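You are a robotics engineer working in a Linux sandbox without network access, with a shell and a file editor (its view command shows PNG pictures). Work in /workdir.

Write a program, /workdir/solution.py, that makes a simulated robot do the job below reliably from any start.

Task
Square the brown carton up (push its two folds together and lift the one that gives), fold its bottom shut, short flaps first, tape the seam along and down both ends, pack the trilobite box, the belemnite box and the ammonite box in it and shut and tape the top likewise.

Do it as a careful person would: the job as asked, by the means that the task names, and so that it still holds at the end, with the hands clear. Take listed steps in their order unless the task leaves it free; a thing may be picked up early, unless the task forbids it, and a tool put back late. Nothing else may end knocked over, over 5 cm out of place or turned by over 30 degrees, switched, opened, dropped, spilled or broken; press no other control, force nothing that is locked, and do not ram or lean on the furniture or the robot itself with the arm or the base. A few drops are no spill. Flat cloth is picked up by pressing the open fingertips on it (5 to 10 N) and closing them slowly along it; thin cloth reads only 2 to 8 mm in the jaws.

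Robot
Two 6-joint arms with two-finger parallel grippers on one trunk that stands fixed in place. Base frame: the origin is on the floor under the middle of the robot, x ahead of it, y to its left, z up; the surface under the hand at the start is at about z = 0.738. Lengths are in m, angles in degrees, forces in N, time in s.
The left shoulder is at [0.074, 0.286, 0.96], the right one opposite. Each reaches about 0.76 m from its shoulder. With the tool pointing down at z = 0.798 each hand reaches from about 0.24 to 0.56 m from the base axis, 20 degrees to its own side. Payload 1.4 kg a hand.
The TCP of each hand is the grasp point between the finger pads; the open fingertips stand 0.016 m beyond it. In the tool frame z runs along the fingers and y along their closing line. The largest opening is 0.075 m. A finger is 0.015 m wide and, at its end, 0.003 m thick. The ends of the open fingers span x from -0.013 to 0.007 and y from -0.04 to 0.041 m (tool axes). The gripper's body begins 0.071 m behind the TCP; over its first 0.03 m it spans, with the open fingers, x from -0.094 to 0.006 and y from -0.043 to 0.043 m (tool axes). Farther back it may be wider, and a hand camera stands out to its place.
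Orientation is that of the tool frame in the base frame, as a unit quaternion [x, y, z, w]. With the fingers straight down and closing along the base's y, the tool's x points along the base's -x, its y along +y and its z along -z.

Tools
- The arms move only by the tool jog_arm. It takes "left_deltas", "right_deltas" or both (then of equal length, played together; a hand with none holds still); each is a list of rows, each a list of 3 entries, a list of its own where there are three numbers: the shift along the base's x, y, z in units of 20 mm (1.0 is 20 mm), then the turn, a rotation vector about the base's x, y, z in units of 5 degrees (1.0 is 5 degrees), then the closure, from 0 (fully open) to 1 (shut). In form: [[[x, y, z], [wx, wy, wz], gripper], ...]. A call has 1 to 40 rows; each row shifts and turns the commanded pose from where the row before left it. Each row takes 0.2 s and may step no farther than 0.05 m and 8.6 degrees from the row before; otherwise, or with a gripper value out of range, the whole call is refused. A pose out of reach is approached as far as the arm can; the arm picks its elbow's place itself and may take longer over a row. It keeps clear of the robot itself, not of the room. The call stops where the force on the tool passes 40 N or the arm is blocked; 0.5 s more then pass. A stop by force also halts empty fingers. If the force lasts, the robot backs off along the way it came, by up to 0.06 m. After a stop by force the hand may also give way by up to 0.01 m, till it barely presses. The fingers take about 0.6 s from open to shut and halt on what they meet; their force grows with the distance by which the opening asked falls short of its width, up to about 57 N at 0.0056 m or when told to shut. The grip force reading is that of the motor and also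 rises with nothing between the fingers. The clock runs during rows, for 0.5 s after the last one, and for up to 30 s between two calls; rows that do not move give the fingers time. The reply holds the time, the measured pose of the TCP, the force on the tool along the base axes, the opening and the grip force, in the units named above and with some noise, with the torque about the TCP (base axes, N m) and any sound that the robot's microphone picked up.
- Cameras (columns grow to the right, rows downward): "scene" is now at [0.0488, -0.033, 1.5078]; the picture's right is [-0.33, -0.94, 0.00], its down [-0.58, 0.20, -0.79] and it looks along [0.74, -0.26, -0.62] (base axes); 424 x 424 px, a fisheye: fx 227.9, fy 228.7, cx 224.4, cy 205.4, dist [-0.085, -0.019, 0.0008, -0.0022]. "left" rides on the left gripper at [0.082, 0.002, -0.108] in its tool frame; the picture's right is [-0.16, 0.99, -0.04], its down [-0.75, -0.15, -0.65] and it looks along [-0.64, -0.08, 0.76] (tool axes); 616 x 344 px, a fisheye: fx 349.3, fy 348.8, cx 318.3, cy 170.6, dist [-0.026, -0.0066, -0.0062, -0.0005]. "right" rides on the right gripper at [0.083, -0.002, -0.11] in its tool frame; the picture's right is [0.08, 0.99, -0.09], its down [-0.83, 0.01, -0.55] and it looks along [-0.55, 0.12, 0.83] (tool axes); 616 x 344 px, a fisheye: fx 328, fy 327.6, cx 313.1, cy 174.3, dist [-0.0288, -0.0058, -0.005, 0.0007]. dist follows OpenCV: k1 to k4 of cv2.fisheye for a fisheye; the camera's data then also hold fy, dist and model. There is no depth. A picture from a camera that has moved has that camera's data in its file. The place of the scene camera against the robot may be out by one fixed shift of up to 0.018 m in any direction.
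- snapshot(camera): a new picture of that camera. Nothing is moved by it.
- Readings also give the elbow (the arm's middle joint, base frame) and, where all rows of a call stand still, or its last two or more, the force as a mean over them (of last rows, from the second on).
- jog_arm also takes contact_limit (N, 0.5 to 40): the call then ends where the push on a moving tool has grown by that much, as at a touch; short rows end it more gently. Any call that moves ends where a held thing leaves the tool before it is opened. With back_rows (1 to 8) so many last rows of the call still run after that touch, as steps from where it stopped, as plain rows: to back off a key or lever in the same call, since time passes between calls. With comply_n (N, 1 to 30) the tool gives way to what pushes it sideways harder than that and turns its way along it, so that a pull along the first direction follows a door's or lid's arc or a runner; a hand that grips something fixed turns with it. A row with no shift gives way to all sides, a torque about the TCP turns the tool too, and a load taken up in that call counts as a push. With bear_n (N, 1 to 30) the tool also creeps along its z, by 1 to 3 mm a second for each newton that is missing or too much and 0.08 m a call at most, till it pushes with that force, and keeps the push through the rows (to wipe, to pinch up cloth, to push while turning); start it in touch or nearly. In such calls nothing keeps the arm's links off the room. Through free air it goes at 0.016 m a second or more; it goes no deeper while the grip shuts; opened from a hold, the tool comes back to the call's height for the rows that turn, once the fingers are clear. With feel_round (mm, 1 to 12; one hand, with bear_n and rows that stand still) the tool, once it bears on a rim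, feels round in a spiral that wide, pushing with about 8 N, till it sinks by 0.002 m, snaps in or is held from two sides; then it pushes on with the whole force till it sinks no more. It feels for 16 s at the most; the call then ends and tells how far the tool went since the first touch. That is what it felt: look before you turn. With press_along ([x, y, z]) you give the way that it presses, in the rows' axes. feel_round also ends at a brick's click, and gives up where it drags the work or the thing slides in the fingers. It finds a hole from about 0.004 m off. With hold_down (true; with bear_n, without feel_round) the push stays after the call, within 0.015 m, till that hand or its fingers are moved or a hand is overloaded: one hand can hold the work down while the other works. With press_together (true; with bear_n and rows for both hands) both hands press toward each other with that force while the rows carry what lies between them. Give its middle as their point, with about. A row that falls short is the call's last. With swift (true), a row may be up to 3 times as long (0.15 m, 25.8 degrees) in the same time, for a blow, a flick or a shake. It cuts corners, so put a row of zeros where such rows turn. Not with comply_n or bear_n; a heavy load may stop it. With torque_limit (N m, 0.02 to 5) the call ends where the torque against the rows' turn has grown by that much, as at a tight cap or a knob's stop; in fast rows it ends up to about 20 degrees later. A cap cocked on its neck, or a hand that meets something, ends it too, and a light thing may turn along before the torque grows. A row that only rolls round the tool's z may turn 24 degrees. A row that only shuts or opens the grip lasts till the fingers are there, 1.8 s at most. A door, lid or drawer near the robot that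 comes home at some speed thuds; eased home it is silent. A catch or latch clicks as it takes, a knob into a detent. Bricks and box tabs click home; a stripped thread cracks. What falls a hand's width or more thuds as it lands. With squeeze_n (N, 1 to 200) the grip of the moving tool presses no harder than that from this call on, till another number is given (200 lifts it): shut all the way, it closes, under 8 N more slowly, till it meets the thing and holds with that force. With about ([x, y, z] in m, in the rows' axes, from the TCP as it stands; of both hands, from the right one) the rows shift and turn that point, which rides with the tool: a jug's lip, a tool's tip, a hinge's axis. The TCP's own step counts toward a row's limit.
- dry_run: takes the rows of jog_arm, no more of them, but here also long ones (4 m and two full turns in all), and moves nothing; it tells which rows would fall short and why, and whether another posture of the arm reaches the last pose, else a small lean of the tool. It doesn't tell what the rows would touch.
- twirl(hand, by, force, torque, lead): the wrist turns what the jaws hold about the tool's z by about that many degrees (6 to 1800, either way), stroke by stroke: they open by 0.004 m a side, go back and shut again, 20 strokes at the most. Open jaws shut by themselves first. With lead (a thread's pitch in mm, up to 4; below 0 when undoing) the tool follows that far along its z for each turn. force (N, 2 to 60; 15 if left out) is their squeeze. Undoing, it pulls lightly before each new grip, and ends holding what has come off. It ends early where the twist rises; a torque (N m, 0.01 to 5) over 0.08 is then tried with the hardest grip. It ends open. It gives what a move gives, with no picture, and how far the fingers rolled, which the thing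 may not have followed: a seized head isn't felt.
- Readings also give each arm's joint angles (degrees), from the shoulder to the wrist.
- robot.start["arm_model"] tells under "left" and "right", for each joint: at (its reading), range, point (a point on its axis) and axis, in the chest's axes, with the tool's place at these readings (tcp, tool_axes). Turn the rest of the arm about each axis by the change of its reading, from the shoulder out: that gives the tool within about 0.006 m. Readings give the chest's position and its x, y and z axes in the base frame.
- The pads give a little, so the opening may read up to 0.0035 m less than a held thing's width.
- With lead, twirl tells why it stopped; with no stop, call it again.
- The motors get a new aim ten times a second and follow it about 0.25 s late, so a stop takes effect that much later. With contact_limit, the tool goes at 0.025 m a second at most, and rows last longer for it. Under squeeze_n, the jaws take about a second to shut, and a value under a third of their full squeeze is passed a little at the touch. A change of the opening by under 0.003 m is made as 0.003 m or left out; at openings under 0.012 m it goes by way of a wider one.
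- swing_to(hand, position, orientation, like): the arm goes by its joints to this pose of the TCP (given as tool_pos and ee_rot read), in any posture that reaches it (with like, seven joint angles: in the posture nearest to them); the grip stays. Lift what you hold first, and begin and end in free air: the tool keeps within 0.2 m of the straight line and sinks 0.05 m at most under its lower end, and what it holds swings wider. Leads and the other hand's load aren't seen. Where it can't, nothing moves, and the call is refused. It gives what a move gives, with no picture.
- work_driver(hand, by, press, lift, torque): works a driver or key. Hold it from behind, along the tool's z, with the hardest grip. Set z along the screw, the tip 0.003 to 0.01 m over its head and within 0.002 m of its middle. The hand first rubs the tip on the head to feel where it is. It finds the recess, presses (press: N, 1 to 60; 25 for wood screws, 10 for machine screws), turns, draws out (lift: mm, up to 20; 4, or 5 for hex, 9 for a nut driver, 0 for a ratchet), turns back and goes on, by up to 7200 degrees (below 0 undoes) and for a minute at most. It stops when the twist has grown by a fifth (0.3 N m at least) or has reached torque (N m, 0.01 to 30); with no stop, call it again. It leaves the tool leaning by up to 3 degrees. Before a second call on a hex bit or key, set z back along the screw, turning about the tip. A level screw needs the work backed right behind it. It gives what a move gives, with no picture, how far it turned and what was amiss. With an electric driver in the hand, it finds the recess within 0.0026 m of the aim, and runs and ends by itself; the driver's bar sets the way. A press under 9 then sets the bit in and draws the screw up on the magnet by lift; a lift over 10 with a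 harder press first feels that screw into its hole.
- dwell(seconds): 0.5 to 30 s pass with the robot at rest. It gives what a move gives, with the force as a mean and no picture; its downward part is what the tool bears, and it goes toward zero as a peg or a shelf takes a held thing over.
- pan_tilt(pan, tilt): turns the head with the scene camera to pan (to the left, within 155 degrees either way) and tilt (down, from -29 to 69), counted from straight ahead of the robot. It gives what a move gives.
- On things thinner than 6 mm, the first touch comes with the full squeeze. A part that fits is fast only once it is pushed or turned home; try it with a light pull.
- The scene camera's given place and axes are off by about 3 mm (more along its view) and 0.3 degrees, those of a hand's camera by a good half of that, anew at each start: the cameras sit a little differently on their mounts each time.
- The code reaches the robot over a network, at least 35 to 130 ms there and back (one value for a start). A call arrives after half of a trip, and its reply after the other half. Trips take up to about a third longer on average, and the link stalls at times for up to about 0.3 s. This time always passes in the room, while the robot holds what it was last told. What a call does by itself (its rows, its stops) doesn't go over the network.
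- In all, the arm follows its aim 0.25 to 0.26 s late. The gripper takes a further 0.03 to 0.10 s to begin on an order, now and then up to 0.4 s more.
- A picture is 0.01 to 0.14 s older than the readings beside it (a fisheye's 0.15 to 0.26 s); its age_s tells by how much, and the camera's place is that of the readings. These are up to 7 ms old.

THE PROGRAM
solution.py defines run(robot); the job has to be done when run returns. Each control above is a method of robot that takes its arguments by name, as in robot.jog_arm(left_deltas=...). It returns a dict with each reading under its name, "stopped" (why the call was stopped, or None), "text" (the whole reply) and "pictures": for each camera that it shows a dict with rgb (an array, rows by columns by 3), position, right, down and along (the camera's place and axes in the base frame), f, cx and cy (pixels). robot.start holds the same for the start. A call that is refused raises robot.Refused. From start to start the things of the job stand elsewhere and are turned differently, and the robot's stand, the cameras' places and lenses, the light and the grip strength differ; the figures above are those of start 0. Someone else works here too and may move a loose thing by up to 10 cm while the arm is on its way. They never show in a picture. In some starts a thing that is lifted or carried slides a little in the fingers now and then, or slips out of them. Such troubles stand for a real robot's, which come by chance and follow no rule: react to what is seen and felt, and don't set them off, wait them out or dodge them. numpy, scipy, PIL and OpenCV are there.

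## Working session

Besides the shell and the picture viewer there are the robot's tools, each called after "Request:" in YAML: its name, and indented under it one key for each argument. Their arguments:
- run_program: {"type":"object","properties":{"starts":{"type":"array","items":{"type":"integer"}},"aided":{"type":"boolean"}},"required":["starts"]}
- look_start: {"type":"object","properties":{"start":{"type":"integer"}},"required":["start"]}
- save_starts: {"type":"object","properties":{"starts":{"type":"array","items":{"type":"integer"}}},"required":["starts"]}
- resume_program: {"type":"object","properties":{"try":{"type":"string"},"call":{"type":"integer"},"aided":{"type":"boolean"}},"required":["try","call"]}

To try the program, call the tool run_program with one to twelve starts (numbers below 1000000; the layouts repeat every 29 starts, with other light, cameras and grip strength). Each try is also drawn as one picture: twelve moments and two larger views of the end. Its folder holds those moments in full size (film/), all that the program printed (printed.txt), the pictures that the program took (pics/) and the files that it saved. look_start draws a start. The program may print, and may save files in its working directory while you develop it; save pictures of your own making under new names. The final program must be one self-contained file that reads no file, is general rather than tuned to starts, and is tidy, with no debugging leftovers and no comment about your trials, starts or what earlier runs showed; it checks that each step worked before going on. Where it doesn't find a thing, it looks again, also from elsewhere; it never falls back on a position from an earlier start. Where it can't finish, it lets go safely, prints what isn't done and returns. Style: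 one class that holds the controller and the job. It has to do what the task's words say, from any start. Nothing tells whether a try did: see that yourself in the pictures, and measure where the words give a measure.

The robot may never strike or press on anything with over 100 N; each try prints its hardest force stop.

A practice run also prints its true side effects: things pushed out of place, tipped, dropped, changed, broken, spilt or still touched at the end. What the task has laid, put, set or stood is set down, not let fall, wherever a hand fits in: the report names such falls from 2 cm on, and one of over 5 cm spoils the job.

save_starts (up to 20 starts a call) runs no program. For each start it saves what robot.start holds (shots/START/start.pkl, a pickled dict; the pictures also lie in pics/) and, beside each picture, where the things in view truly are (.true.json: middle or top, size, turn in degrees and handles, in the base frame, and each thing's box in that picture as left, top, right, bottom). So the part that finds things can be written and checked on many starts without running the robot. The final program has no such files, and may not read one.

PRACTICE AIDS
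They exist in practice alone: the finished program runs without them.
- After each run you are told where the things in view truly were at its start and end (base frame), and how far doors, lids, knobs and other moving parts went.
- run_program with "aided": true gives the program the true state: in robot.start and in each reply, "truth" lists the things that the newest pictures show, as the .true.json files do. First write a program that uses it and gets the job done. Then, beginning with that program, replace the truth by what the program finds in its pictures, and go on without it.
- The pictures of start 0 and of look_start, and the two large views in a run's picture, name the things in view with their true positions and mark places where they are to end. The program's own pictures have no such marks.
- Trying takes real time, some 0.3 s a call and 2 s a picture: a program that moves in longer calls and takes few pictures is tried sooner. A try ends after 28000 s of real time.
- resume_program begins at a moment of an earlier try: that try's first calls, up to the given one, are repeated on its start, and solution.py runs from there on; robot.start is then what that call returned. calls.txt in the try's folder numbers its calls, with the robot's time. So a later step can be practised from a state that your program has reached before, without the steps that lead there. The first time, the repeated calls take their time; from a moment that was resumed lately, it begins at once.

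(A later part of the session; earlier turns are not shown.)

```bash
cd /workdir && cat src/o_carton.py
```

```text
    # ------------------------------------------------------------------ the carton between two fingertips

    def grasp(self):
        return HUGS["flat" if self.form.posture == "flat" else self.form.rim]

    def contact(self, hand, place, half, gap=0.0):
        """Where a fingertip is at this gap from the card, of which a wide one leads upward, and the way it presses."""
        way = -Z if self.form.posture == "flat" and half < 0.15 else SIDE[hand] * frame(place)[1][:, 1]
        return at(place, -SIDE[hand] * half * Y) - min(gap, 0.027) * way + lack(0.027, gap) * Z, way

    def hug(self, half, *stops, trims=None, step=0.02, turn=6.0):
        """Lead both fingertips through stops: the place between them, the hands' axes, their gap to the card, their force."""
        paths = {hand: [] for hand in SIDE}
        for place, axes, gap, force in stops:
            for hand, path in paths.items():
                p, way = self.contact(hand, place, half, gap)
                path.append((p + (trims[hand] * Z if trims else 0), axes[hand], force * way))
        return self.sweep(paths, step=step, turn=turn)

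    def flank(self, half, place, axes, gap=0.04):
        """Bring the shut fingertips near the card and look; return by how much the carton's place differs."""
        before, self.closure = self.carton, {hand: 1.0 for hand in SIDE}
        contacts = {hand: self.contact(hand, place, half, gap) for hand in SIDE}
        self.travel({hand: (p + 0.025 * (1 + way[2]) * Z, axes[hand]) for hand, (p, way) in contacts.items()})
        self.track()
        return self.carton - before

    def feel_table(self):
        """Touch the felt with both fingertips, to learn their heights."""
        stops = {}
        for hand in SIDE:
            p, axes = self.aimed(hand, TIP)
            low = np.r_[p[:2], self.table + np.abs(axes[2, :2]) @ [0.006, 0.003]]
            stops[hand] = [(low + 0.006 * Z, axes), (low - 0.002 * Z, axes, -3 * Z)]
        self.sweep(stops, step=0.006)
        for hand in SIDE:
            self.shift[hand] = self.shift[hand] - np.clip(self.miss(hand)[2] - 0.001, -0.008, 0.008) * Z
        self.sweep({hand: own[:1] for hand, own in stops.items()})

    def plan_shove(self, goal):
        """Half the width, and the places and hands' axes on the way, of the squeeze that takes the carton nearest to a goal."""
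        way, shape, (*size, height, _) = goal - self.carton, carton_shape(self.form), self.grasp()
        t = np.linspace(0, 1, int(max(abs(way[3]) / 10, np.linalg.norm(way[:2]) / 0.025)) + 2)[:, None]
        x, y, _ = np.abs([centre + (CORNERS * half) @ own.T for centre, own, half in shape]).max((0, 1))
        outline = np.vstack([border(x, y, 0.008), CORNERS[1::2] * [x, y, 0.008]])
        courses = [self.carton + way * np.minimum(t * [k, k, 1, j], 1) - np.minimum(2 - np.abs(4 * t - 2), 1) * [back, aside, 0, 0]
                   for back, aside in ((0, 0), (0.025, 0), (0, 0.025), (0.025, 0.025), (0.045, 0)) for k, j in ((1, 1), (2.5, 1), (1, 2.5))]
        places = least(courses, [lack(self.room(own, outline, "carton")[0], 0.02).sum() + i / 3000 for i, own in enumerate(courses)])
        best = None
        for quarter in range(4):
            first, half = wrap(self.carton[3] + 90 * quarter), size[1 - quarter % 2]
            own = places + [0, 0, height, first - self.carton[3]]
            own = own[np.cumprod(np.abs(own[:, 3] - 10) < 66) > 0]
            if len(own) < 2:
                continue
            axes, eases = {}, {}
            for hand, side in SIDE.items():
                twist = own[:, 3:] + SQUEEZES[:, 0] - SQUEEZES[:, 4] * (own[:, 3:] - first)
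                axes[hand], eases[hand] = squeeze_axes(side, twist, *SQUEEZES[:, 1:4].T), np.ones(twist.shape)
                if self.form.posture == "flat":
                    eases[hand][axes[hand][..., 2, 2] > -0.77] = -1
                for i, place in enumerate(own):
                    alive = eases[hand][i] > -0.1
                    eases[hand][i:, alive] = np.minimum(eases[hand][i, alive], self.ease(
                        hand, self.contact(hand, place, half, 0.003)[0], axes[hand][i, alive], carton=placed(places[i], shape)))
            both = np.min([ease.max(1) for ease in eases.values()], 0)
            scores = t[:len(own), 0] * (1 + abs(way[3]) / 90) + 0.5 * both - 6 * lack(both, 0.2)
            last = scores[1:].argmax() + 1
            if best is None or scores[last] > best[0]:
                picks = {hand: np.argmax(np.minimum(eases[hand][last], 0.6) - np.abs(SQUEEZES[:, 1]) / 400
                                         + (axes[hand][0] * self.aim[hand][1]).sum((1, 2)) / 20) for hand in SIDE}
                best = scores[last], both[last], half, [(own[i], {hand: axes[hand][i, picks[hand]] for hand in SIDE}) for i in range(last + 1)]
        if best is None or best[1] < -0.1:
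            raise Trouble("the carton is out of reach")
        return best[1:]

    def shove(self, goal, within=0.02):
        """Move and turn the carton on the table until it is at a place."""
        for _ in range(9):
            if apart(goal - self.carton) < within:
                return
            _, half, stops = self.plan_shove(goal)
            end = self.carton + stops[-1][0] - stops[0][0]
            error = self.flank(half, *stops[0])
            if apart(error) < 0.03:
                stops = [(place + error * share, axes) for (place, axes), share in zip(stops, np.linspace(1, 0, len(stops)))]
                force = self.grasp()[3]
                self.hug(half, (*stops[0], 0.012, 0), (*stops[0], 0, 0), (*stops[0], 0, force), step=0.01)
                self.hug(half, *[(*stop, 0, force) for stop in stops + stops[-1:] * 2], *[(*stops[-1], gap, 0) for gap in (0, 0.02, 0.06)])
                self.set_carton(end)
                self.track()
        raise Trouble("the carton can't be brought into place")

    def choose_spot(self):
        """The place for the standing carton: near the ideal, with room to turn it and to swing it over."""
        places = self.places(0.01, [0])
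        places[:, 3] = IDEAL[3]
        outline = np.vstack([ring(0.01 * Z, 0.125, 24), ring(0.01 * Z, 0.05), ring(0.12 * Z, 0.17, 16)]) * [0.8, 1, 1]
        things, felt = self.room(places, outline, "carton", "gun")
        return least(places, (places - IDEAL)[:, :2] ** 2 @ [32, 12] + 3 * lack(things, 0.05) + 8 * lack(things, 0.025) + 6 * lack(felt, 0.025))

    def square_up(self):
        """Push the flat carton's folds together, lift the right one and bend it past square, so that it stays square."""
        places = self.places(0.01, range(-25, 11, 5), self.spot, 0.2)
        things, felt = self.room(places, np.vstack([border(TUBE, 0.17, 0.008, 9), CORNERS[1::2] * [TUBE, 0.17, 0.008],
                                                    grid([-0.04, 0.04], [0.2], [0.008])]), "carton", "gun")
        goal = least(places, np.linalg.norm(places[:, :2] - at(self.spot, 0.01, -0.04, 0)[:2], axis=1) + np.abs(places[:, 3] + 15) / 400
                     + 5 * lack(things, 0.025) + 4 * lack(felt, -0.03))
        self.park_gun(goal)
        for height in (0.0092, 0.0085, 0.01, 0.0075, 0.011, 0.006, 0.0125) * 2:
            self.shove(goal, 0.018)
            if self.prise(height):
                return self.overbend()
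        raise Trouble("the carton doesn't open")

    def prise(self, height):
        """Open the flat carton half way, with a fingertip at this height on its right fold; False if it stays flat."""
        place, half = self.carton, (LONG + SHORT) / 2
        axes = {hand: self.stance(hand, at(place, grid([0], -side * (half + np.array([0.002, 0.011])), [0.006])),
                                  squeeze_axes(side, place[3], 0, 31 - 4 * side), touch=("table", "carton", "board"))[0]
                for hand, side in SIDE.items()}
        if apart(self.flank(half, place, axes, 0.011)) > 0.006:
            return False
        self.feel_table()
        trims = {"left": 0.001, "right": height - 0.0005}
        for _ in range(4):
            self.hug(half, (place, axes, 0.009, 0), (place, axes, 0.009, 0), (place, axes, 0, 3), trims=trims, step=0.004)
            left, right = (self.pose(hand, TIP)[0][2] - self.table for hand in SIDE)
            shut = self.span()
            held = abs(shut - 2 * half) < 0.01 and left < 0.008 and right < height + 0.0035
            self.note(shut, left, right)
            if not held or abs(right - height) < 0.0016:
                break
            trims["right"] -= 0.6 * np.clip(right - height, -0.005, 0.005)
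        if held:
            trims = {"left": -0.002, "right": trims["right"] - 0.008}
            self.set_carton(np.r_[at(place, 0, SHORT / 2, 0), place[3]], posture="lying", skew=-88)
            self.unfold(axes, trims, (6, 12), (10, 14), (12, 21), (15, 19), (20, 13), (27, 10), (35, 8), (42, 7), (50, 6))
            self.note(shut - self.span())
            if shut - self.span() > 0.018:
                self.unfold(axes, trims, *[(angle, 4) for angle in range(55, 96, 5)])
                return True
            self.unfold(axes, trims, (20, 4), (2, 3))
        self.hug(half, (place + [0, 0, 0.012, 0], axes, 0.01, 0), (place + [0, 0, 0.03, 0], axes, 0.01, 0))
        self.set_carton(place, posture="flat")
        self.track()
        return False

    def span(self):
        return np.linalg.norm(self.pose("left", TIP)[0] - self.pose("right", TIP)[0])

    def unfold(self, axes, trims, *stages):
        """Follow the right fold through these angles, while pushing the folds together with these forces."""
        stops = {hand: [] for hand in SIDE}
        for angle, force in stages:
            left, _, right, _ = at(self.carton, folds(angle))
            stops["left"].append((left + trims["left"] * Z, axes["left"], force * (unit(right - left) * [1, 1, 0] - 0.08 * Z)))
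            stops["right"].append((right + trims["right"] * Z, axes["right"], force * unit(left - right)))
        self.sweep(stops)

    def overbend(self):
        """With the right hand alone, bend the opened carton on as far as it goes, and let it spring back."""
        place, (_, axes), hand = self.carton, frame(self.carton), self.aim["right"][1]

        def stop(angle, along, onward=0.0):
            wall = axes @ rot("x", -angle)
            return (at(place, folds(angle)[2]), axes @ rot("x", -0.6 * np.clip(angle - 95, 0, 35)) @ axes.T @ hand,
                    wall @ [0, along, onward])

        self.move("right", stop(95, 4, 1))
        p, own = self.aimed("left", TIP)
        self.move("left", (p + axes @ [0, 0.012, 0.006], own), (p + axes @ [0, 0.025, 0.07], own))
        self.set_carton(place, skew=0)
        self.rest("left")
        self.move("right", *[stop(angle, 4, 0.6) for angle in range(100, 131, 5)], *[stop(angle, 2.4, 1.4) for angle in (135, 140, 143, 146, 146)])
        self.move("right", stop(146, 3.5, 2.5))
        self.call("dwell", seconds=15)
        self.move("right", *[stop(angle, 1.5, 0.6) for angle in range(140, 85, -6)])
        self.nudge("right", 0.06 * Z, step=0.01)
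        self.track()

    def plan_stand(self):
        """The hand that stands the lying carton up by its top flap, its poses from the grip on, and the carton's new place."""
        ways = grid(range(-60, 61, 10), np.arange(-0.06, 0.07, 0.02), (90, -90), (12, 20, 28))
        holds = rot("z", ways[:, 0]) @ rot("y", -90) @ rot("z", ways[:, 2]) @ DOWN
        arms = [0.013 - self.form.rim - FLAP, 0, SHORT + 1.5 * CARD] + ways[:, 1:2] * Y
        first, options = np.r_[at(self.carton, self.form.rim - WALL / 2, 0, 0), self.carton[3]], []
        for turn in (0, -15, 15, -30, 30):
            goal, poses = self.spot + [0, 0, 0, turn], []
            last = np.r_[at(goal, -SHORT / 2 - CARD, 0, 0), goal[3]]
            for angle, rise in ((0, 0.005), (28, 0.005), (45, 0.02), (60, 0.02), (75, 0.02), (87, 0.016), (87, -0.007), (87, 0.045)):
                edge, axes = frame(first + (last - first) * min(angle / 75, 1))
                poses.append((edge + arms @ (axes @ rot("y", angle)).T + rise * Z, axes @ rot("y", np.maximum(angle, ways[:, 3])) @ holds))
            for hand in SIDE:
                ease = np.min([self.ease(hand, poses[0][0] - back * frame(first)[1][:, 0], poses[0][1], TCP, (), opening=0.04,
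                                         carton=self.obstacles["carton"][:3]) for back in (0, 0.045)]
                              + [self.ease(hand, *pose, TCP, carton=[]) for pose in poses[1:]], 0)
                score = np.minimum(ease, 0.4 + ease / 5) - np.abs(ways) @ [1 / 500, 1.5, 0, 1 / 300] - abs(turn) / 120
                options.append((score.max(), hand, [(p[score.argmax()], axes[score.argmax()]) for p, axes in poses], goal))
        return max(options, key=lambda option: option[0])

    def stand_up(self):
        """Take the lying carton by its top flap and stand it on its far end."""
        for _ in range(6):
            _, hand, poses, goal = self.plan_stand()
            before, flap, (p, axes) = self.carton, self.obstacles["carton"][3][0], poses[0]
            self.rest(MATE[hand])
            self.closure[hand] = 0.45
            self.travel({hand: (p - 0.045 * frame(before)[1][:, 0], axes)}, TCP)
            if self.track() > 0.02:
                continue
            self.move(hand, (p + self.obstacles["carton"][3][0] - flap, axes), point=TCP, step=0.012)
            self.jaws(hand, 0, squeeze_n=12)
            self.move(hand, poses[1], point=TCP, step=0.012, turn=3)
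            held = 0.0015 < self.width(hand) and self.move(hand, *poses[2:-1], point=TCP, step=0.009, turn=3, squeeze_n=30)
            self.jaws(hand, 0.03)
            self.nudge(hand, 0.052 * Z if held else -0.03 * frame(before)[1][:, 0], step=0.015)
            self.set_carton(goal, posture="standing", flaps=(0, 0, 0, 0))
            self.rest(hand)
            view = self.look()
            self.track(view)
            if self.is_open(view):
                return
            self.set_carton(before, posture="lying")
            self.track(view)
        raise Trouble("the carton can't be stood up")

    def lay_down(self):
        """Tip the upended carton over between two fingertips on its short walls, so that its open end faces the robot."""
        half = LONG / 2 + CARD
        arc = np.array([[-0.025, 0.11, 0], [-0.045, 0.14, 15], [-0.06, 0.157, 40], [-0.025, 0.146, 40], [0.01, 0.13, 40], [0.045, 0.097, 40]])
        options = grid(range(-70, -9, 15), range(-20, 41, 15), (30, 40, 52), (-30, 0, 30))
        for _ in range(5):
            self.shove(self.spot, 0.03)
            places, holds = np.array([np.r_[at(self.carton, x, 0, z), self.carton[3]] for x, z, _ in arc]), {}
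            turns = rot("z", self.carton[3]) @ rot("y", arc[:, 2])
            for hand, side in SIDE.items():
                own = rot("y", options[:, 0]) @ squeeze_axes(side, side * options[:, 1], 0, *options[:, 2:].T)
                ease = np.min([self.ease(hand, self.contact(hand, place, half, 0.002)[0], turn @ own,
                                         carton=placed(place, [(TCP, np.eye(3), np.array([0.13, half, 0.11]))]))
                               for place, turn in zip(places, turns)], 0)
                holds[hand] = least(own, np.abs(options - [-55, 20, 40, 0]).sum(1) / 400 - np.minimum(ease, 0.7))
                self.note(hand, ease.max())
            stances = [{hand: turn @ holds[hand] for hand in SIDE} for turn in turns]
            error = self.flank(half, places[0], stances[0])
            if apart(error) > 0.03:
                continue
            stops = list(zip(places + error, stances))
            self.hug(half, (*stops[0], 0.015, 0), (*stops[0], 0, 0), (*stops[0], 0, 9), step=0.01)
            self.hug(half, *[(*stop, 0, 9) for stop in stops[1:3]], step=0.009, turn=4)
            self.peek()
            self.hug(half, *[(*stop, 0, 9) for stop in stops[3:]], (*stops[-1], 0, 0), (*stops[-1], 0.025, 0), step=0.009)
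            before, lying = self.carton, np.r_[at(self.carton, 0.04, 0, 0), self.carton[3]]
            self.set_carton(lying, posture="lying", rim=UPRIGHT)
            self.rest(*SIDE)
            view = self.look()
            self.set_carton(before, posture="standing", rim=UPENDED)
            self.track(view)
            seam = self.stripe(view, grid([0], np.linspace(-0.08, 0.08, 9), [UPENDED + CARD]))
            self.note(seam)
            if (seam > 1.5 * TAPED).sum() < 5:
                self.set_carton(lying, posture="lying", rim=UPRIGHT)
                return self.track(view)
        raise Trouble("the carton can't be tipped over")
```

```bash
cd /workdir && cat src/p_tape.py
```

```text
    # ------------------------------------------------------------------ flaps

    def on_flap(self, face, angle, radius=FLAP, out=CARD):
        return at(self.carton, flap_point(self.form.rim, self.form.skew, face, angle, radius, out))

    def outward(self, face):
        return frame(self.carton)[1] @ wall(face, self.form.skew)[1]

    def set_flaps(self, **angles):
        self.set_carton(self.carton, flaps=tuple(angles.get(face, angle) for face, angle in zip(FACES, self.form.flaps)))

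    def without(self, *faces):
        return [box for box, face in zip(self.obstacles["carton"], [*FACES] + [None] * 5) if face not in faces]

    def plan_short(self, face):
        """The right hand's axes, and the point of its fingers' flank, with which to press on a short flap's edge."""
        normal, options = self.outward(face), []
        for outward, point in FLANKS:
            off = np.degrees(np.arccos(np.clip(STANCES @ outward @ unit(-Z - 0.42 * normal), -1, 1)))
            fair = (off < 20) & (STANCES @ outward @ normal < -0.2) & (np.abs(STANCES @ unit(CORNER - point) @ normal) > 0.55)
            ease = np.min([self.ease("right", self.on_flap(face, angle), STANCES[fair], point, carton=self.without(face))
                           for angle in (0, 40, 80)], 0)
            score = ease - 3 * lack(ease, 0.15) - off[fair] / 40 + (STANCES[fair] * self.aim["right"][1]).sum((1, 2)) / 30
            options.append((score.max(), ease[score.argmax()], STANCES[fair][score.argmax()], point))
        return max(options, key=lambda option: option[0])[1:]

    def crease_short(self, face):
        """Press on a short flap's edge and bend it in past level; it springs back half way."""
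        for _ in range(5):
            _, axes, point = self.plan_short(face)
            first, self.closure["right"] = self.form.flaps[face == "right"], 1.0
            self.travel({"right": (self.on_flap(face, first) + 0.033 * Z, axes)}, point)
            if self.track() > 0.015:
                continue
            normal = self.outward(face)
            self.move("right", (self.on_flap(face, first, out=0.006) + 0.008 * Z, axes), point=point, step=0.012)
            self.move("right", *[(self.on_flap(face, angle), axes, -9 * Z - 1.5 * normal) for angle in (8, 15, 22) if angle > first],
                      *[(self.on_flap(face, angle), axes, -4.3 / np.sin(np.radians(angle)) * Z) for angle in range(30, 66, 7)], point=point)
            self.set_flaps(**{face: 55})
            self.track()
            radius = np.clip(np.linalg.norm((self.aimed("right", CORNER)[0] - self.on_flap(face, 0, 0)) @ np.c_[normal, Z]), 0.042, 0.058)
            self.move("right", *[(self.on_flap(face, angle, radius), axes, -5.5 * Z) for angle in range(73, 109, 7)], point=CORNER)
            bent = self.miss("right", CORNER)[2] < 0.008
            self.move("right", *[(self.on_flap(face, angle, radius), axes) for angle in (95, 80, 65, 50)],
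                      (self.on_flap(face, 50, radius) + 0.07 * Z, axes), point=CORNER)
            self.set_flaps(**{face: 60 if bent else 25})
            self.track()
            if bent:
                return
        raise Trouble(f"the {face} flap doesn't fold")

    def hold_shorts(self):
        """Hold both short flaps down with the right hand: the left one by its fingertips, the right one by its fingers' backs."""
        def path():
            return np.array([self.on_flap("left", angle, 0.052) + 0.012 * self.outward("near") for angle in range(58, 107, 6)])

        for _ in range(3):
            axes = self.stance("right", path()[[0, -1]], frame(self.carton)[1] @ squeeze_axes(1, 0, -3, 32, -90), CORNER,
                               carton=self.obstacles["carton"][2:4])[0]
            self.travel({"right": (path()[0] + 0.05 * Z, axes)}, CORNER)
            if self.track() < 0.015:
                break
        self.move("right", (path()[0] + 0.015 * Z, axes), *[(p, axes, -(1.4 + 0.6 * i) * Z) for i, p in enumerate(path()[1:])],
                  point=CORNER, step=0.015)
        self.set_flaps(left=90, right=90)

    def long_pose(self, face, angle, lean, depth=0.016):
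        """The fingertips' place and the axes of a hand that holds a long flap by its left edge."""
        along, up = frame(self.carton)[1][:, 1], unit(self.on_flap(face, angle) - self.on_flap(face, angle, 0))
        return (self.on_flap(face, angle, 0.06, CARD / 2) + (LONG / 2 - 0.004 - depth) * along,
                np.c_[-up, np.cross(along, up), -along] @ rot("y", lean))

    def plan_long(self, face):
        leans = np.arange(-20, 46, 5)
        ease = np.min([self.ease("left", *self.long_pose(face, angle, leans, depth), carton=[], other=face == "far" and self.aim["right"])
                       for angle, depth in ((0, -0.03), (0, 0.016), (38, -0.03), (38, 0.016), (76, 0.016))], 0)
        best = np.argmax(np.minimum(ease, 0.5 + ease / 4) - np.abs(leans - 20) / 200)
        return ease[best], leans[best]

    def bend_long(self, face, lean, force, *angles):
        self.move("left", *[(*self.long_pose(face, angle, lean), -force * Z) for angle in angles], turn=4)
        self.set_flaps(**{face: angles[-1]})

    def crease_long(self, face):
        """Take a long flap by its left edge and bend it in half way; return the hand's lean."""
        for _ in range(5):
            lean, self.closure["left"] = self.plan_long(face)[1], 0.45
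            self.travel({"left": self.long_pose(face, 0, lean, -0.03)})
            if self.track() > 0.015:
                continue
            self.move("left", self.long_pose(face, 0, lean, -0.01), self.long_pose(face, 0, lean), step=0.012)
            self.jaws("left", 0, squeeze_n=40)
            self.bend_long(face, lean, 8, 0, 15, 30, 42)
            if self.width("left") > 0.0015:
                return lean
            self.jaws("left", 0.04)
            self.move("left", self.long_pose(face, 30, lean, -0.03))
            self.set_flaps(**{face: 0})
        raise Trouble(f"the {face} flap doesn't fold")

    def hold_flaps(self):
        """Press both long flaps shut with the open fingers of the left hand."""
        def seam(x, z):
            return at(self.carton, x, 0.055, self.form.rim + z)

        near, far = self.form.flaps[2:]
        aside, above = -0.02 * (near < 90 <= far), 0.02 + FLAP * np.cos(np.radians(near))
        self.closure["left"] = 0.4 * (far == 90)
        for _ in range(3):
            axes = self.stance("left", [seam(0, 0.004), seam(aside, above)], frame(self.carton)[1] @ squeeze_axes(-1, 10, 0, 52, -90),
                               carton=[], opening=OPENING)[0]
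            self.travel({"left": (seam(aside, above + 0.015), axes)})
            if self.track() < 0.015:
                break
        self.move("left", (seam(aside, 0.55 * above), axes), (seam(aside / 4, 0.3 * above), axes, 70 * aside * self.outward("near") - 3 * Z), step=0.01)
        self.closure["left"] = 0.4
        self.move("left", (seam(0, 0.004), axes, -8 * Z), (seam(0, 0.004), axes, -18 * Z), step=0.008)
        self.set_flaps(near=90, far=90)
        if abs(self.miss("left")[2] + 0.006) > 0.012:
            raise Trouble("the long flaps can't be held shut")

    def fold_flaps(self):
        """Fold the upper flaps in, the short ones first, hand over hand. In the end the left hand holds them shut."""
        self.shove(self.spot, 0.05)
        self.rest("left")
        self.crease_short("right")
        self.crease_short("left")
        self.shove(self.spot, 0.035)
        self.rest("left", out=10)
        self.hold_shorts()
        lean = self.crease_long("far")
        self.nudge("right", 0.095 * Z + 0.03 * self.outward("right"), point=CORNER, step=0.018)
        press = at(self.carton, 0.032, -0.06, self.form.rim + CARD)
        axes = self.stance("right", [press, press + 0.08 * Z], frame(self.carton)[1] @ squeeze_axes(1, 0, -20, 28, 20),
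                           carton=placed(self.carton, standing_carton(self.form.rim, [90, 90, 50, 90], 0)[2:3]))[0]
        self.travel({"right": (press + 0.08 * Z, axes)})
        self.bend_long("far", lean, 4, 54, 66, 73)
        self.move("right", (press + 0.025 * Z, axes), (press + 0.012 * Z, axes, -3.5 * Z - self.outward("far")), step=0.012)
        self.bend_long("far", lean, 0, 73)
        self.jaws("left", 0.013)
        self.move("left", self.long_pose("far", 75, lean, -0.03), step=0.012)
        self.move("right", (press, axes, -9 * Z))
        self.set_flaps(far=90)
        lean = self.crease_long("near")
        self.bend_long("near", lean, 6, 54, 66, 80)
        self.bend_long("near", lean, 0.5, 60, 38)
        self.jaws("left", 0.02)
        self.move("left", self.long_pose("near", 38, lean, -0.03), step=0.015)
        self.set_carton(self.carton, skew=0.0)
        self.hold_flaps()
        self.nudge("right", TCP)
        self.nudge("right", 0.06 * Z + 0.02 * self.outward("right"))

    # ------------------------------------------------------------------ the tape gun

    def pick_up(self, hand, name, widths, weight, centre, balls, squeeze):
        """Shut the fingers on a thing and take its weight; False if their opening doesn't fit it."""
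        self.settle(hand, tries=2)
        opening, (p, axes) = self.width(hand), self.aimed(hand)
        self.jaws(hand, 0, squeeze_n=squeeze)
        if not widths[0] < self.width(hand) < widths[1]:
            self.jaws(hand, opening)
            self.nudge(hand, 0.08 * Z)
            return False
        self.load[hand], self.cargo[hand] = (weight, (centre - p) @ axes), np.c_[(balls[:, :3] - p) @ axes, balls[:, 3]]
        self.taken[hand] = name, self.width(hand), (p, axes)
        del self.obstacles[name]
        return True

    def let_go(self, hand, opening):
        self.load[hand], self.cargo[hand] = (0.0, TCP), ()
        del self.taken[hand]
        self.nudge(hand, TCP)
        self.jaws(hand, opening)

    def put_down(self, hand, p, axes, point=TCP):
        self.travel({hand: (p + 0.04 * Z, axes)}, point)
        self.move(hand, (p, axes), point=point, step=0.008)
        self.let_go(hand, 0.066)
        self.nudge(hand, 0.09 * Z)

    def gun_pose(self, place, grip, above=0.0):
        return at(place, GRIPS[grip][1] + (GUN_HEIGHT + above) * Z), rot("z", place[3]) @ GRIPS[grip][0]

    def find_gun(self):
        """Look for the gun from the hand, else from the head."""
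        place, score = self.spot_hub(self.look("right"))
        if score < 0.55:
            for out in (80, 90, 70):
                self.rest("right", out=out)
                place, score = self.spot_gun(self.look())
                if score > 0.4:
                    break
            else:
                raise Trouble("the tape gun isn't to be seen")
        self.set_gun(place)

    def take_gun(self, grip):
        for _ in range(5):
            self.closure["right"] = 0.1
            self.travel({"right": self.gun_pose(self.gun, grip, 0.09)}, TCP, pause=1)
            self.find_gun()
            if np.linalg.norm(self.gun_pose(self.gun, grip, 0.09)[0] - self.aim["right"][0]) > 0.03:
                continue
            self.move("right", self.gun_pose(self.gun, grip, 0.05), self.gun_pose(self.gun, grip), point=TCP, step=0.018)
            middle, self.gun_home = self.gun + [0, 0, GUN_HEIGHT, 0], self.gun if self.gun_home is None else self.gun_home
            if self.pick_up("right", "gun", (0.015, 0.03), GUN_WEIGHT, at(middle, 0.03 * X),
                            np.c_[at(middle, GUN_BALLS[:, :3]), GUN_BALLS[:, 3]], 200):
                return self.nudge("right", 0.04 * Z, step=0.012)
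        raise Trouble("the tape gun can't be picked up")

    def put_gun(self, place, grip):
        self.put_down("right", *self.gun_pose(place, grip))
        self.set_gun(place)

    def park_gun(self, flat_spot):
        """Lay the gun out of the carton's way, turned so that the hand can take it for taping."""
        places = self.places(0.02, range(10, 81, 10), self.gun, 0.25)
        things = self.room(places, GUN_BALLS[:, :3] + 0.02 * Z, "gun")[0] - 0.02
        head, handle = (self.room(places, outline)[1] for outline in (np.vstack([ring(ROLL, 0.055), GUN_BALLS[-4:, :3]]), GUN_BALLS[:4, :3]))
        busy = [box for place in (self.carton, flat_spot) for box in placed(place, FLAT + [(-0.22 * Y, np.eye(3), np.array([0.08, 0.05, 0.1]))])]
        busy += placed(self.spot, [(-0.08 * Y, np.eye(3), np.array([0.13, 0.16, 0.1]))])
        clear = np.min([box_distance(at_all(places, GUN_BALLS[:, :3]), box) - GUN_BALLS[:, 3] for box in busy], (0, 2))
        ease = np.min([self.ease("right", at_all(places, np.array([spot + (GUN_HEIGHT + above) * Z]))[:, 0], rot("z", places[:, 3]) @ own, TCP, gun=[])
                       for own, spot in GRIPS.values() for above in (0, 0.09)], 0)
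        self.parking = least(places, np.linalg.norm((places - self.gun) * [1, 1, 0, 0.001], axis=1) + lack(ease, 0.5) + 3 * lack(ease, 0.2)
                             + 8 * (lack(things, 0.02) + lack(head, 0.02) + lack(handle, -0.03)) + 4 * lack(clear, 0.02))
        self.carry_gun(self.parking)

    def carry_gun(self, place):
        for _ in range(4):
            with suppress(Slip):
                self.take_gun("carrying")
                self.put_gun(place, "carrying")
            self.find_gun()
            if apart(self.gun - place) < 0.03:
                return
        raise Trouble("the tape gun can't be brought to its place")

    def lay_strip(self):
        """While the left hand holds the flaps down, tape up the right end and along the seam to past its middle."""
        self.take_gun("taping")
        own, spot = GRIPS["taping"]
        roller = (ROLLER + [-0.009, 0.003, 0] - spot) @ own

        def stop(y, z, pitch=90, push=TCP):
            return (at(self.carton, 0, y, self.form.rim + z), rot("z", self.carton[3] - 90) @ rot("y", pitch) @ rot("x", 90) @ own,
                    frame(self.carton)[1] @ push)

        def roll(*stops, step=0.008):
            self.move("right", *stops, point=roller, step=step, turn=3)
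            return "rip" in str(self.reading.get("heard"))

        self.travel({"right": stop(-0.17, 0)[:2]}, roller)
        self.track()
        roll(stop(-0.13, -0.052), step=0.015)
        self.settle("right", point=roller, within=0.003)
        self.peek("right")
        end = roll(stop(-0.116, -0.052, 90, 6.5 * Y), stop(-0.116, -0.052, 90, 6.5 * Y), stop(-0.116, 0, 90, 6.5 * Y), step=0.006)
        roll(stop(-0.118, 0), stop(-0.118, 0.028), stop(-0.079, 0.028, 85), step=0.012)
        self.settle("right", point=roller, within=0.003)
        roll(stop(-0.079, 0.016, 85, -7 * Z), step=0.005)
        top = roll(stop(0.012, 0.016, 85, Y - 7 * Z), step=0.01)
        roll(stop(0.012, 0.016, 85), stop(0.012, 0.03, 85), stop(-0.04, 0.13, 85), step=0.02)
        self.peek("right")
        self.put_gun(self.parking, "taping")
        return end and top

    def is_taped(self):
        """Whether the right hand's camera sees tape on the right end and along the right half of the seam."""
        rim, self.closure["right"] = self.form.rim, 0.0
        self.travel({"right": (at(self.carton, 0, -0.18, rim + 0.08), squeeze_axes(1, self.carton[3], -10, 17, 90))}, pause=2)
        line = np.vstack([grid([0], [-LONG / 2 - CARD], [rim - 0.034, rim - 0.016]), grid([0], np.arange(-0.085, 0, 0.016), [rim + CARD])])
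        stripe = self.stripe(self.look("right"), line)
        self.note(stripe)
        return (stripe > TAPED).all()

    def tape_end(self):
        """Lay a strip until it is seen to lie there, and take the left hand off the flaps."""
        ripped = 0
        for _ in range(5):
            try:
                ripped += self.lay_strip()
            except Slip:
                self.find_gun()
                self.carry_gun(self.parking)
            if ripped == 2 or self.is_taped():
                self.nudge("left", TCP)
                self.nudge("left", 0.07 * Z)
                return
        raise Trouble("the tape doesn't stick")

    def tape(self):
        """Tape the seam along and down both ends, with one strip from each end."""
        self.tape_end()
        self.set_carton(self.carton - [0, 0, 0, 180])
        self.shove(self.spot)
        self.rest("right")
        self.hold_flaps()
        self.tape_end()
```

```bash
cd /workdir && cat src/q_pack.py; sed -n '/^traced(/,$p' solution.py
```

```text
    # ------------------------------------------------------------------ the boxes

    def hold_ease(self, hand, holds, above=0.07, **instead):
        """The ease of these holds on a box and of lifting it so far."""
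        ease = np.minimum(self.ease(hand, *box_pose(holds), touch=("table", "board", *self.boxes), opening=0.056, **instead),
                          self.margin(hand, *box_pose(holds, above), TIP) / 15)
        return np.minimum(ease, 0.3 + ease / 4) - np.abs(holds[..., 4]) / 70

    def slot(self, name):
        """The hold with which a box is set down in the carton."""
        along, tilt = SLOTS[name]
        return np.r_[at(self.carton, -0.015, along, 2 * CARD + BOX_HEIGHT + abs(tilt) / 3000), self.carton[3], tilt, HOLDS[STRAIGHT][0, 5:]]

    def free_places(self, name):
        """Places between the arms where a box can stand, on the felt or within the board's rim."""
        places = grid(np.arange(0.23, 0.55, 0.02), np.arange(-0.14, 0.17, 0.02), [self.table], range(0, 180, 20))
        outline, (middle, axes, half) = CORNERS[1::2] * [0.04, 0.025, 0.01], self.obstacles["board"][0]
        within = (half - np.abs((at_all(places, outline) - middle) @ axes))[..., :2].min((1, 2)) > 0.018
        outline = np.vstack([outline, border(0.04, 0.025, 0.01, 3)])
        things, felt = self.room(places, outline, name, "board")
        free = (things > 0.02) & (within | (felt > 0.015) & (self.room(places, outline, name)[0] > 0.018))
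        return (places + np.outer(BOX_HEIGHT + BOARD_HEIGHT * within, [0, 0, 1, 0]))[free]

    def plan_box(self, name):
        """The hand and its hold for a box; and a hold on the table, if the right hand can't take it as it has to go in."""
        holds, rest = HOLDS + np.r_[self.boxes[name], 0, 0, 0], {name: []}
        takes = {hand: self.hold_ease(hand, holds, **rest) for hand in SIDE}
        straight = takes["right"] - 9 * ~STRAIGHT
        options = [(straight.max() + 0.1, "right", holds[straight.argmax()], None)]
        if straight.max() > 0.12:
            return options[0]
        places = self.free_places(name)[:, None] @ np.eye(4, 7)
        onward = self.hold_ease("right", places + HOLDS[STRAIGHT], **rest).max(1)
        fair = np.nonzero(onward > onward.max() - 0.3)[0]
        places, onward = (values[fair[::len(fair) // 250 + 1]] for values in (places, onward))
        for hand in SIDE:
            picks = np.repeat(np.argsort(-takes[hand])[:8], 2)
            puts = places + HOLDS[picks] * [0, 0, 0, 0, 0, 1, 1] + np.arange(len(picks))[:, None] % 2 * [0, 0, 0, 180, 0, 0, 0]
            ease = np.broadcast_arrays(takes[hand][picks], self.hold_ease(hand, puts, **rest), onward[:, None])
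            ease = np.min(ease, 0) + sum(ease) / 20 - np.linalg.norm((places - holds[0])[..., :2], axis=-1) / 4
            where, pick = np.unravel_index(ease.argmax(), ease.shape)
            options.append((ease.max(), hand, holds[picks[pick]], puts[where, pick]))
        return max(options, key=lambda option: option[0])

    def find_box(self, name):
        """Look for a box from the head, with the arms out of the way."""
        for out in (45, 80):
            self.rest(*SIDE, out=out)
            view = self.look()
            found = self.spot_boxes(view, np.array([0.45, -0.1, self.table + BOX_HEIGHT]), 0.55, 0.0015)
            for other in set(found) & set(self.boxes):
                lid = found[other][0]
                if box_distance(lid[:3] - 0.03 * Z, self.obstacles["board"][0]) < 0:
                    lid[:3] = ground(view, project(view, lid[:3]), lid[2] + BOARD_HEIGHT)
                self.set_box(other, lid)
            if name in found:
                return
        raise Trouble(f"the {name} box isn't to be seen")

    def take_box(self, name, hand, hold):
        """Look at a box from close by and pick it up; False if that didn't work."""
        self.closure[hand] = 0.0
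        self.travel({hand: box_pose(hold, 0.065)}, pause=2)
        seen = self.spot_boxes(self.look(hand), hold[:3], 0.08, 0.0007).get(name)
        if seen is None:
            self.find_box(name)
            return False
        place = np.r_[seen[0][:3], hold[3] + wrap(seen[0][3] - hold[3], 180)]
        self.set_box(name, place)
        if apart(place - hold[:4]) > 0.02:
            return False
        hold, self.closure[hand] = np.r_[place, hold[4:]], 1 - 0.066 / OPENING
        self.move(hand, box_pose(hold, 0.027))
        self.settle(hand, within=0.002, tries=2)
        self.move(hand, box_pose(hold), step=0.01)
        balls = np.c_[at(place, grid([-0.024, 0.024], [-0.009, 0.009], [-0.018])), [0.018] * 4]
        return self.pick_up(hand, name, (0.04, 0.058), BOX_WEIGHT, balls[:, :3].mean(0), balls, 25) and self.nudge(hand, 0.05 * Z, step=0.015)

    def stow(self, name):
        """Set the box in the right hand down in the carton; the near flap passes between the hand and its camera."""
        for aside in (0, 0, 0.008, -0.008, 0):
            axes = frame(self.carton)[1]
            inward = axes @ [0.007, -0.5 * SLOTS[name][0], 0]
            p, own = box_pose(self.slot(name))
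            self.travel({"right": (p + inward + 0.185 * Z, own)})
            if self.track() > 0.015:
                continue
            p, own = box_pose(self.slot(name))
            way = [(p + aside * axes[:, 1] + share * inward + height * Z, own) for share, height in ((1, 0.175), (0.5, 0.11), (0, 0.04))]
            self.move("right", way[0])
            self.settle("right", within=0.003, tries=2)
            self.move("right", *way[1:], step=0.02)
            if self.miss("right")[2] < 0.012:
                self.settle("right", within=0.003, tries=2)
                self.nudge("right", -0.04 * Z, -Z, step=0.008)
            if self.miss("right")[2] < 0.012:
                self.let_go("right", self.width("right") + 0.007)
                self.move("right", (way[2][0] - 0.04 * Z - 0.025 * own[:, 2], own), *way[1::-1], step=0.02)
                self.peek("right")
                return
            self.move("right", *way[::-1], step=0.02)
        raise Trouble(f"the {name} box doesn't go into the carton")

    def pack(self, name):
        """Set a box down in the carton, by way of the table if need be."""
        self.shove(self.spot, 0.035)
        for aside in (0.05, 0.09):
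            if self.plan_box(name)[0] < 0:
                self.shove(self.spot - [aside / 3, aside, 0, 0])
        for _ in range(9):
            _, hand, hold, relay = self.plan_box(name)
            self.rest(MATE[hand])
            try:
                if not self.take_box(name, hand, hold):
                    continue
                if relay is None:
                    self.stow(name)
                    del self.boxes[name]
                    return
                self.put_down(hand, *box_pose(relay), TIP)
                self.set_box(name, relay[:4])
            except Slip:
                self.find_box(name)
        raise Trouble(f"the {name} box can't be packed")

    def peek(self, camera="scene"):
        pass

    def note(self, *what):
        pass

    # ------------------------------------------------------------------ the job

    def steps(self):
        return [("finding the things", self.survey),
                ("choosing a spot", lambda: setattr(self, "spot", self.choose_spot())),
                ("squaring the carton up", self.square_up),
                ("turning its bottom up", self.stand_up),
                ("folding the bottom", self.fold_flaps),
                ("taping the bottom", self.tape),
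                ("tipping the carton over", self.lay_down),
                ("standing it upright", self.stand_up),
                *[(f"packing the {name} box", lambda name=name: self.pack(name)) for name in SPECIMENS],
                ("folding the top", self.fold_flaps),
                ("taping the top", self.tape),
                ("putting the tape gun back", lambda: self.carry_gun(self.gun_home))]

    def withdraw(self):
        """Put back what is held, let go of the carton and take the hands away."""
        for hand in SIDE:
            with suppress(Trouble, self.robot.Refused):
                self.nudge(hand, TCP)
                if hand in self.taken:
                    self.put_down(hand, *self.taken[hand][2])
                else:
                    self.jaws(hand, max(self.width(hand), 0.03))
                    self.nudge(hand, 0.02 * Z - 0.04 * self.aim[hand][1][:, 2])
                self.rest(hand)

    def work(self):
        steps = self.steps()
        try:
            while steps:
                steps[0][1]()
                del steps[0]
        except (Trouble, self.robot.Refused) as trouble:
            print(f"Stopped: {trouble}. Not done: {', '.join(name for name, _ in steps)}.")
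        self.withdraw()


def run(robot):
    Packer(robot).work()
traced('lay_strip','plan_box','plan_stand','plan_long','plan_short','is_open','prise')
def run(robot):
    Dev(robot).go()
```

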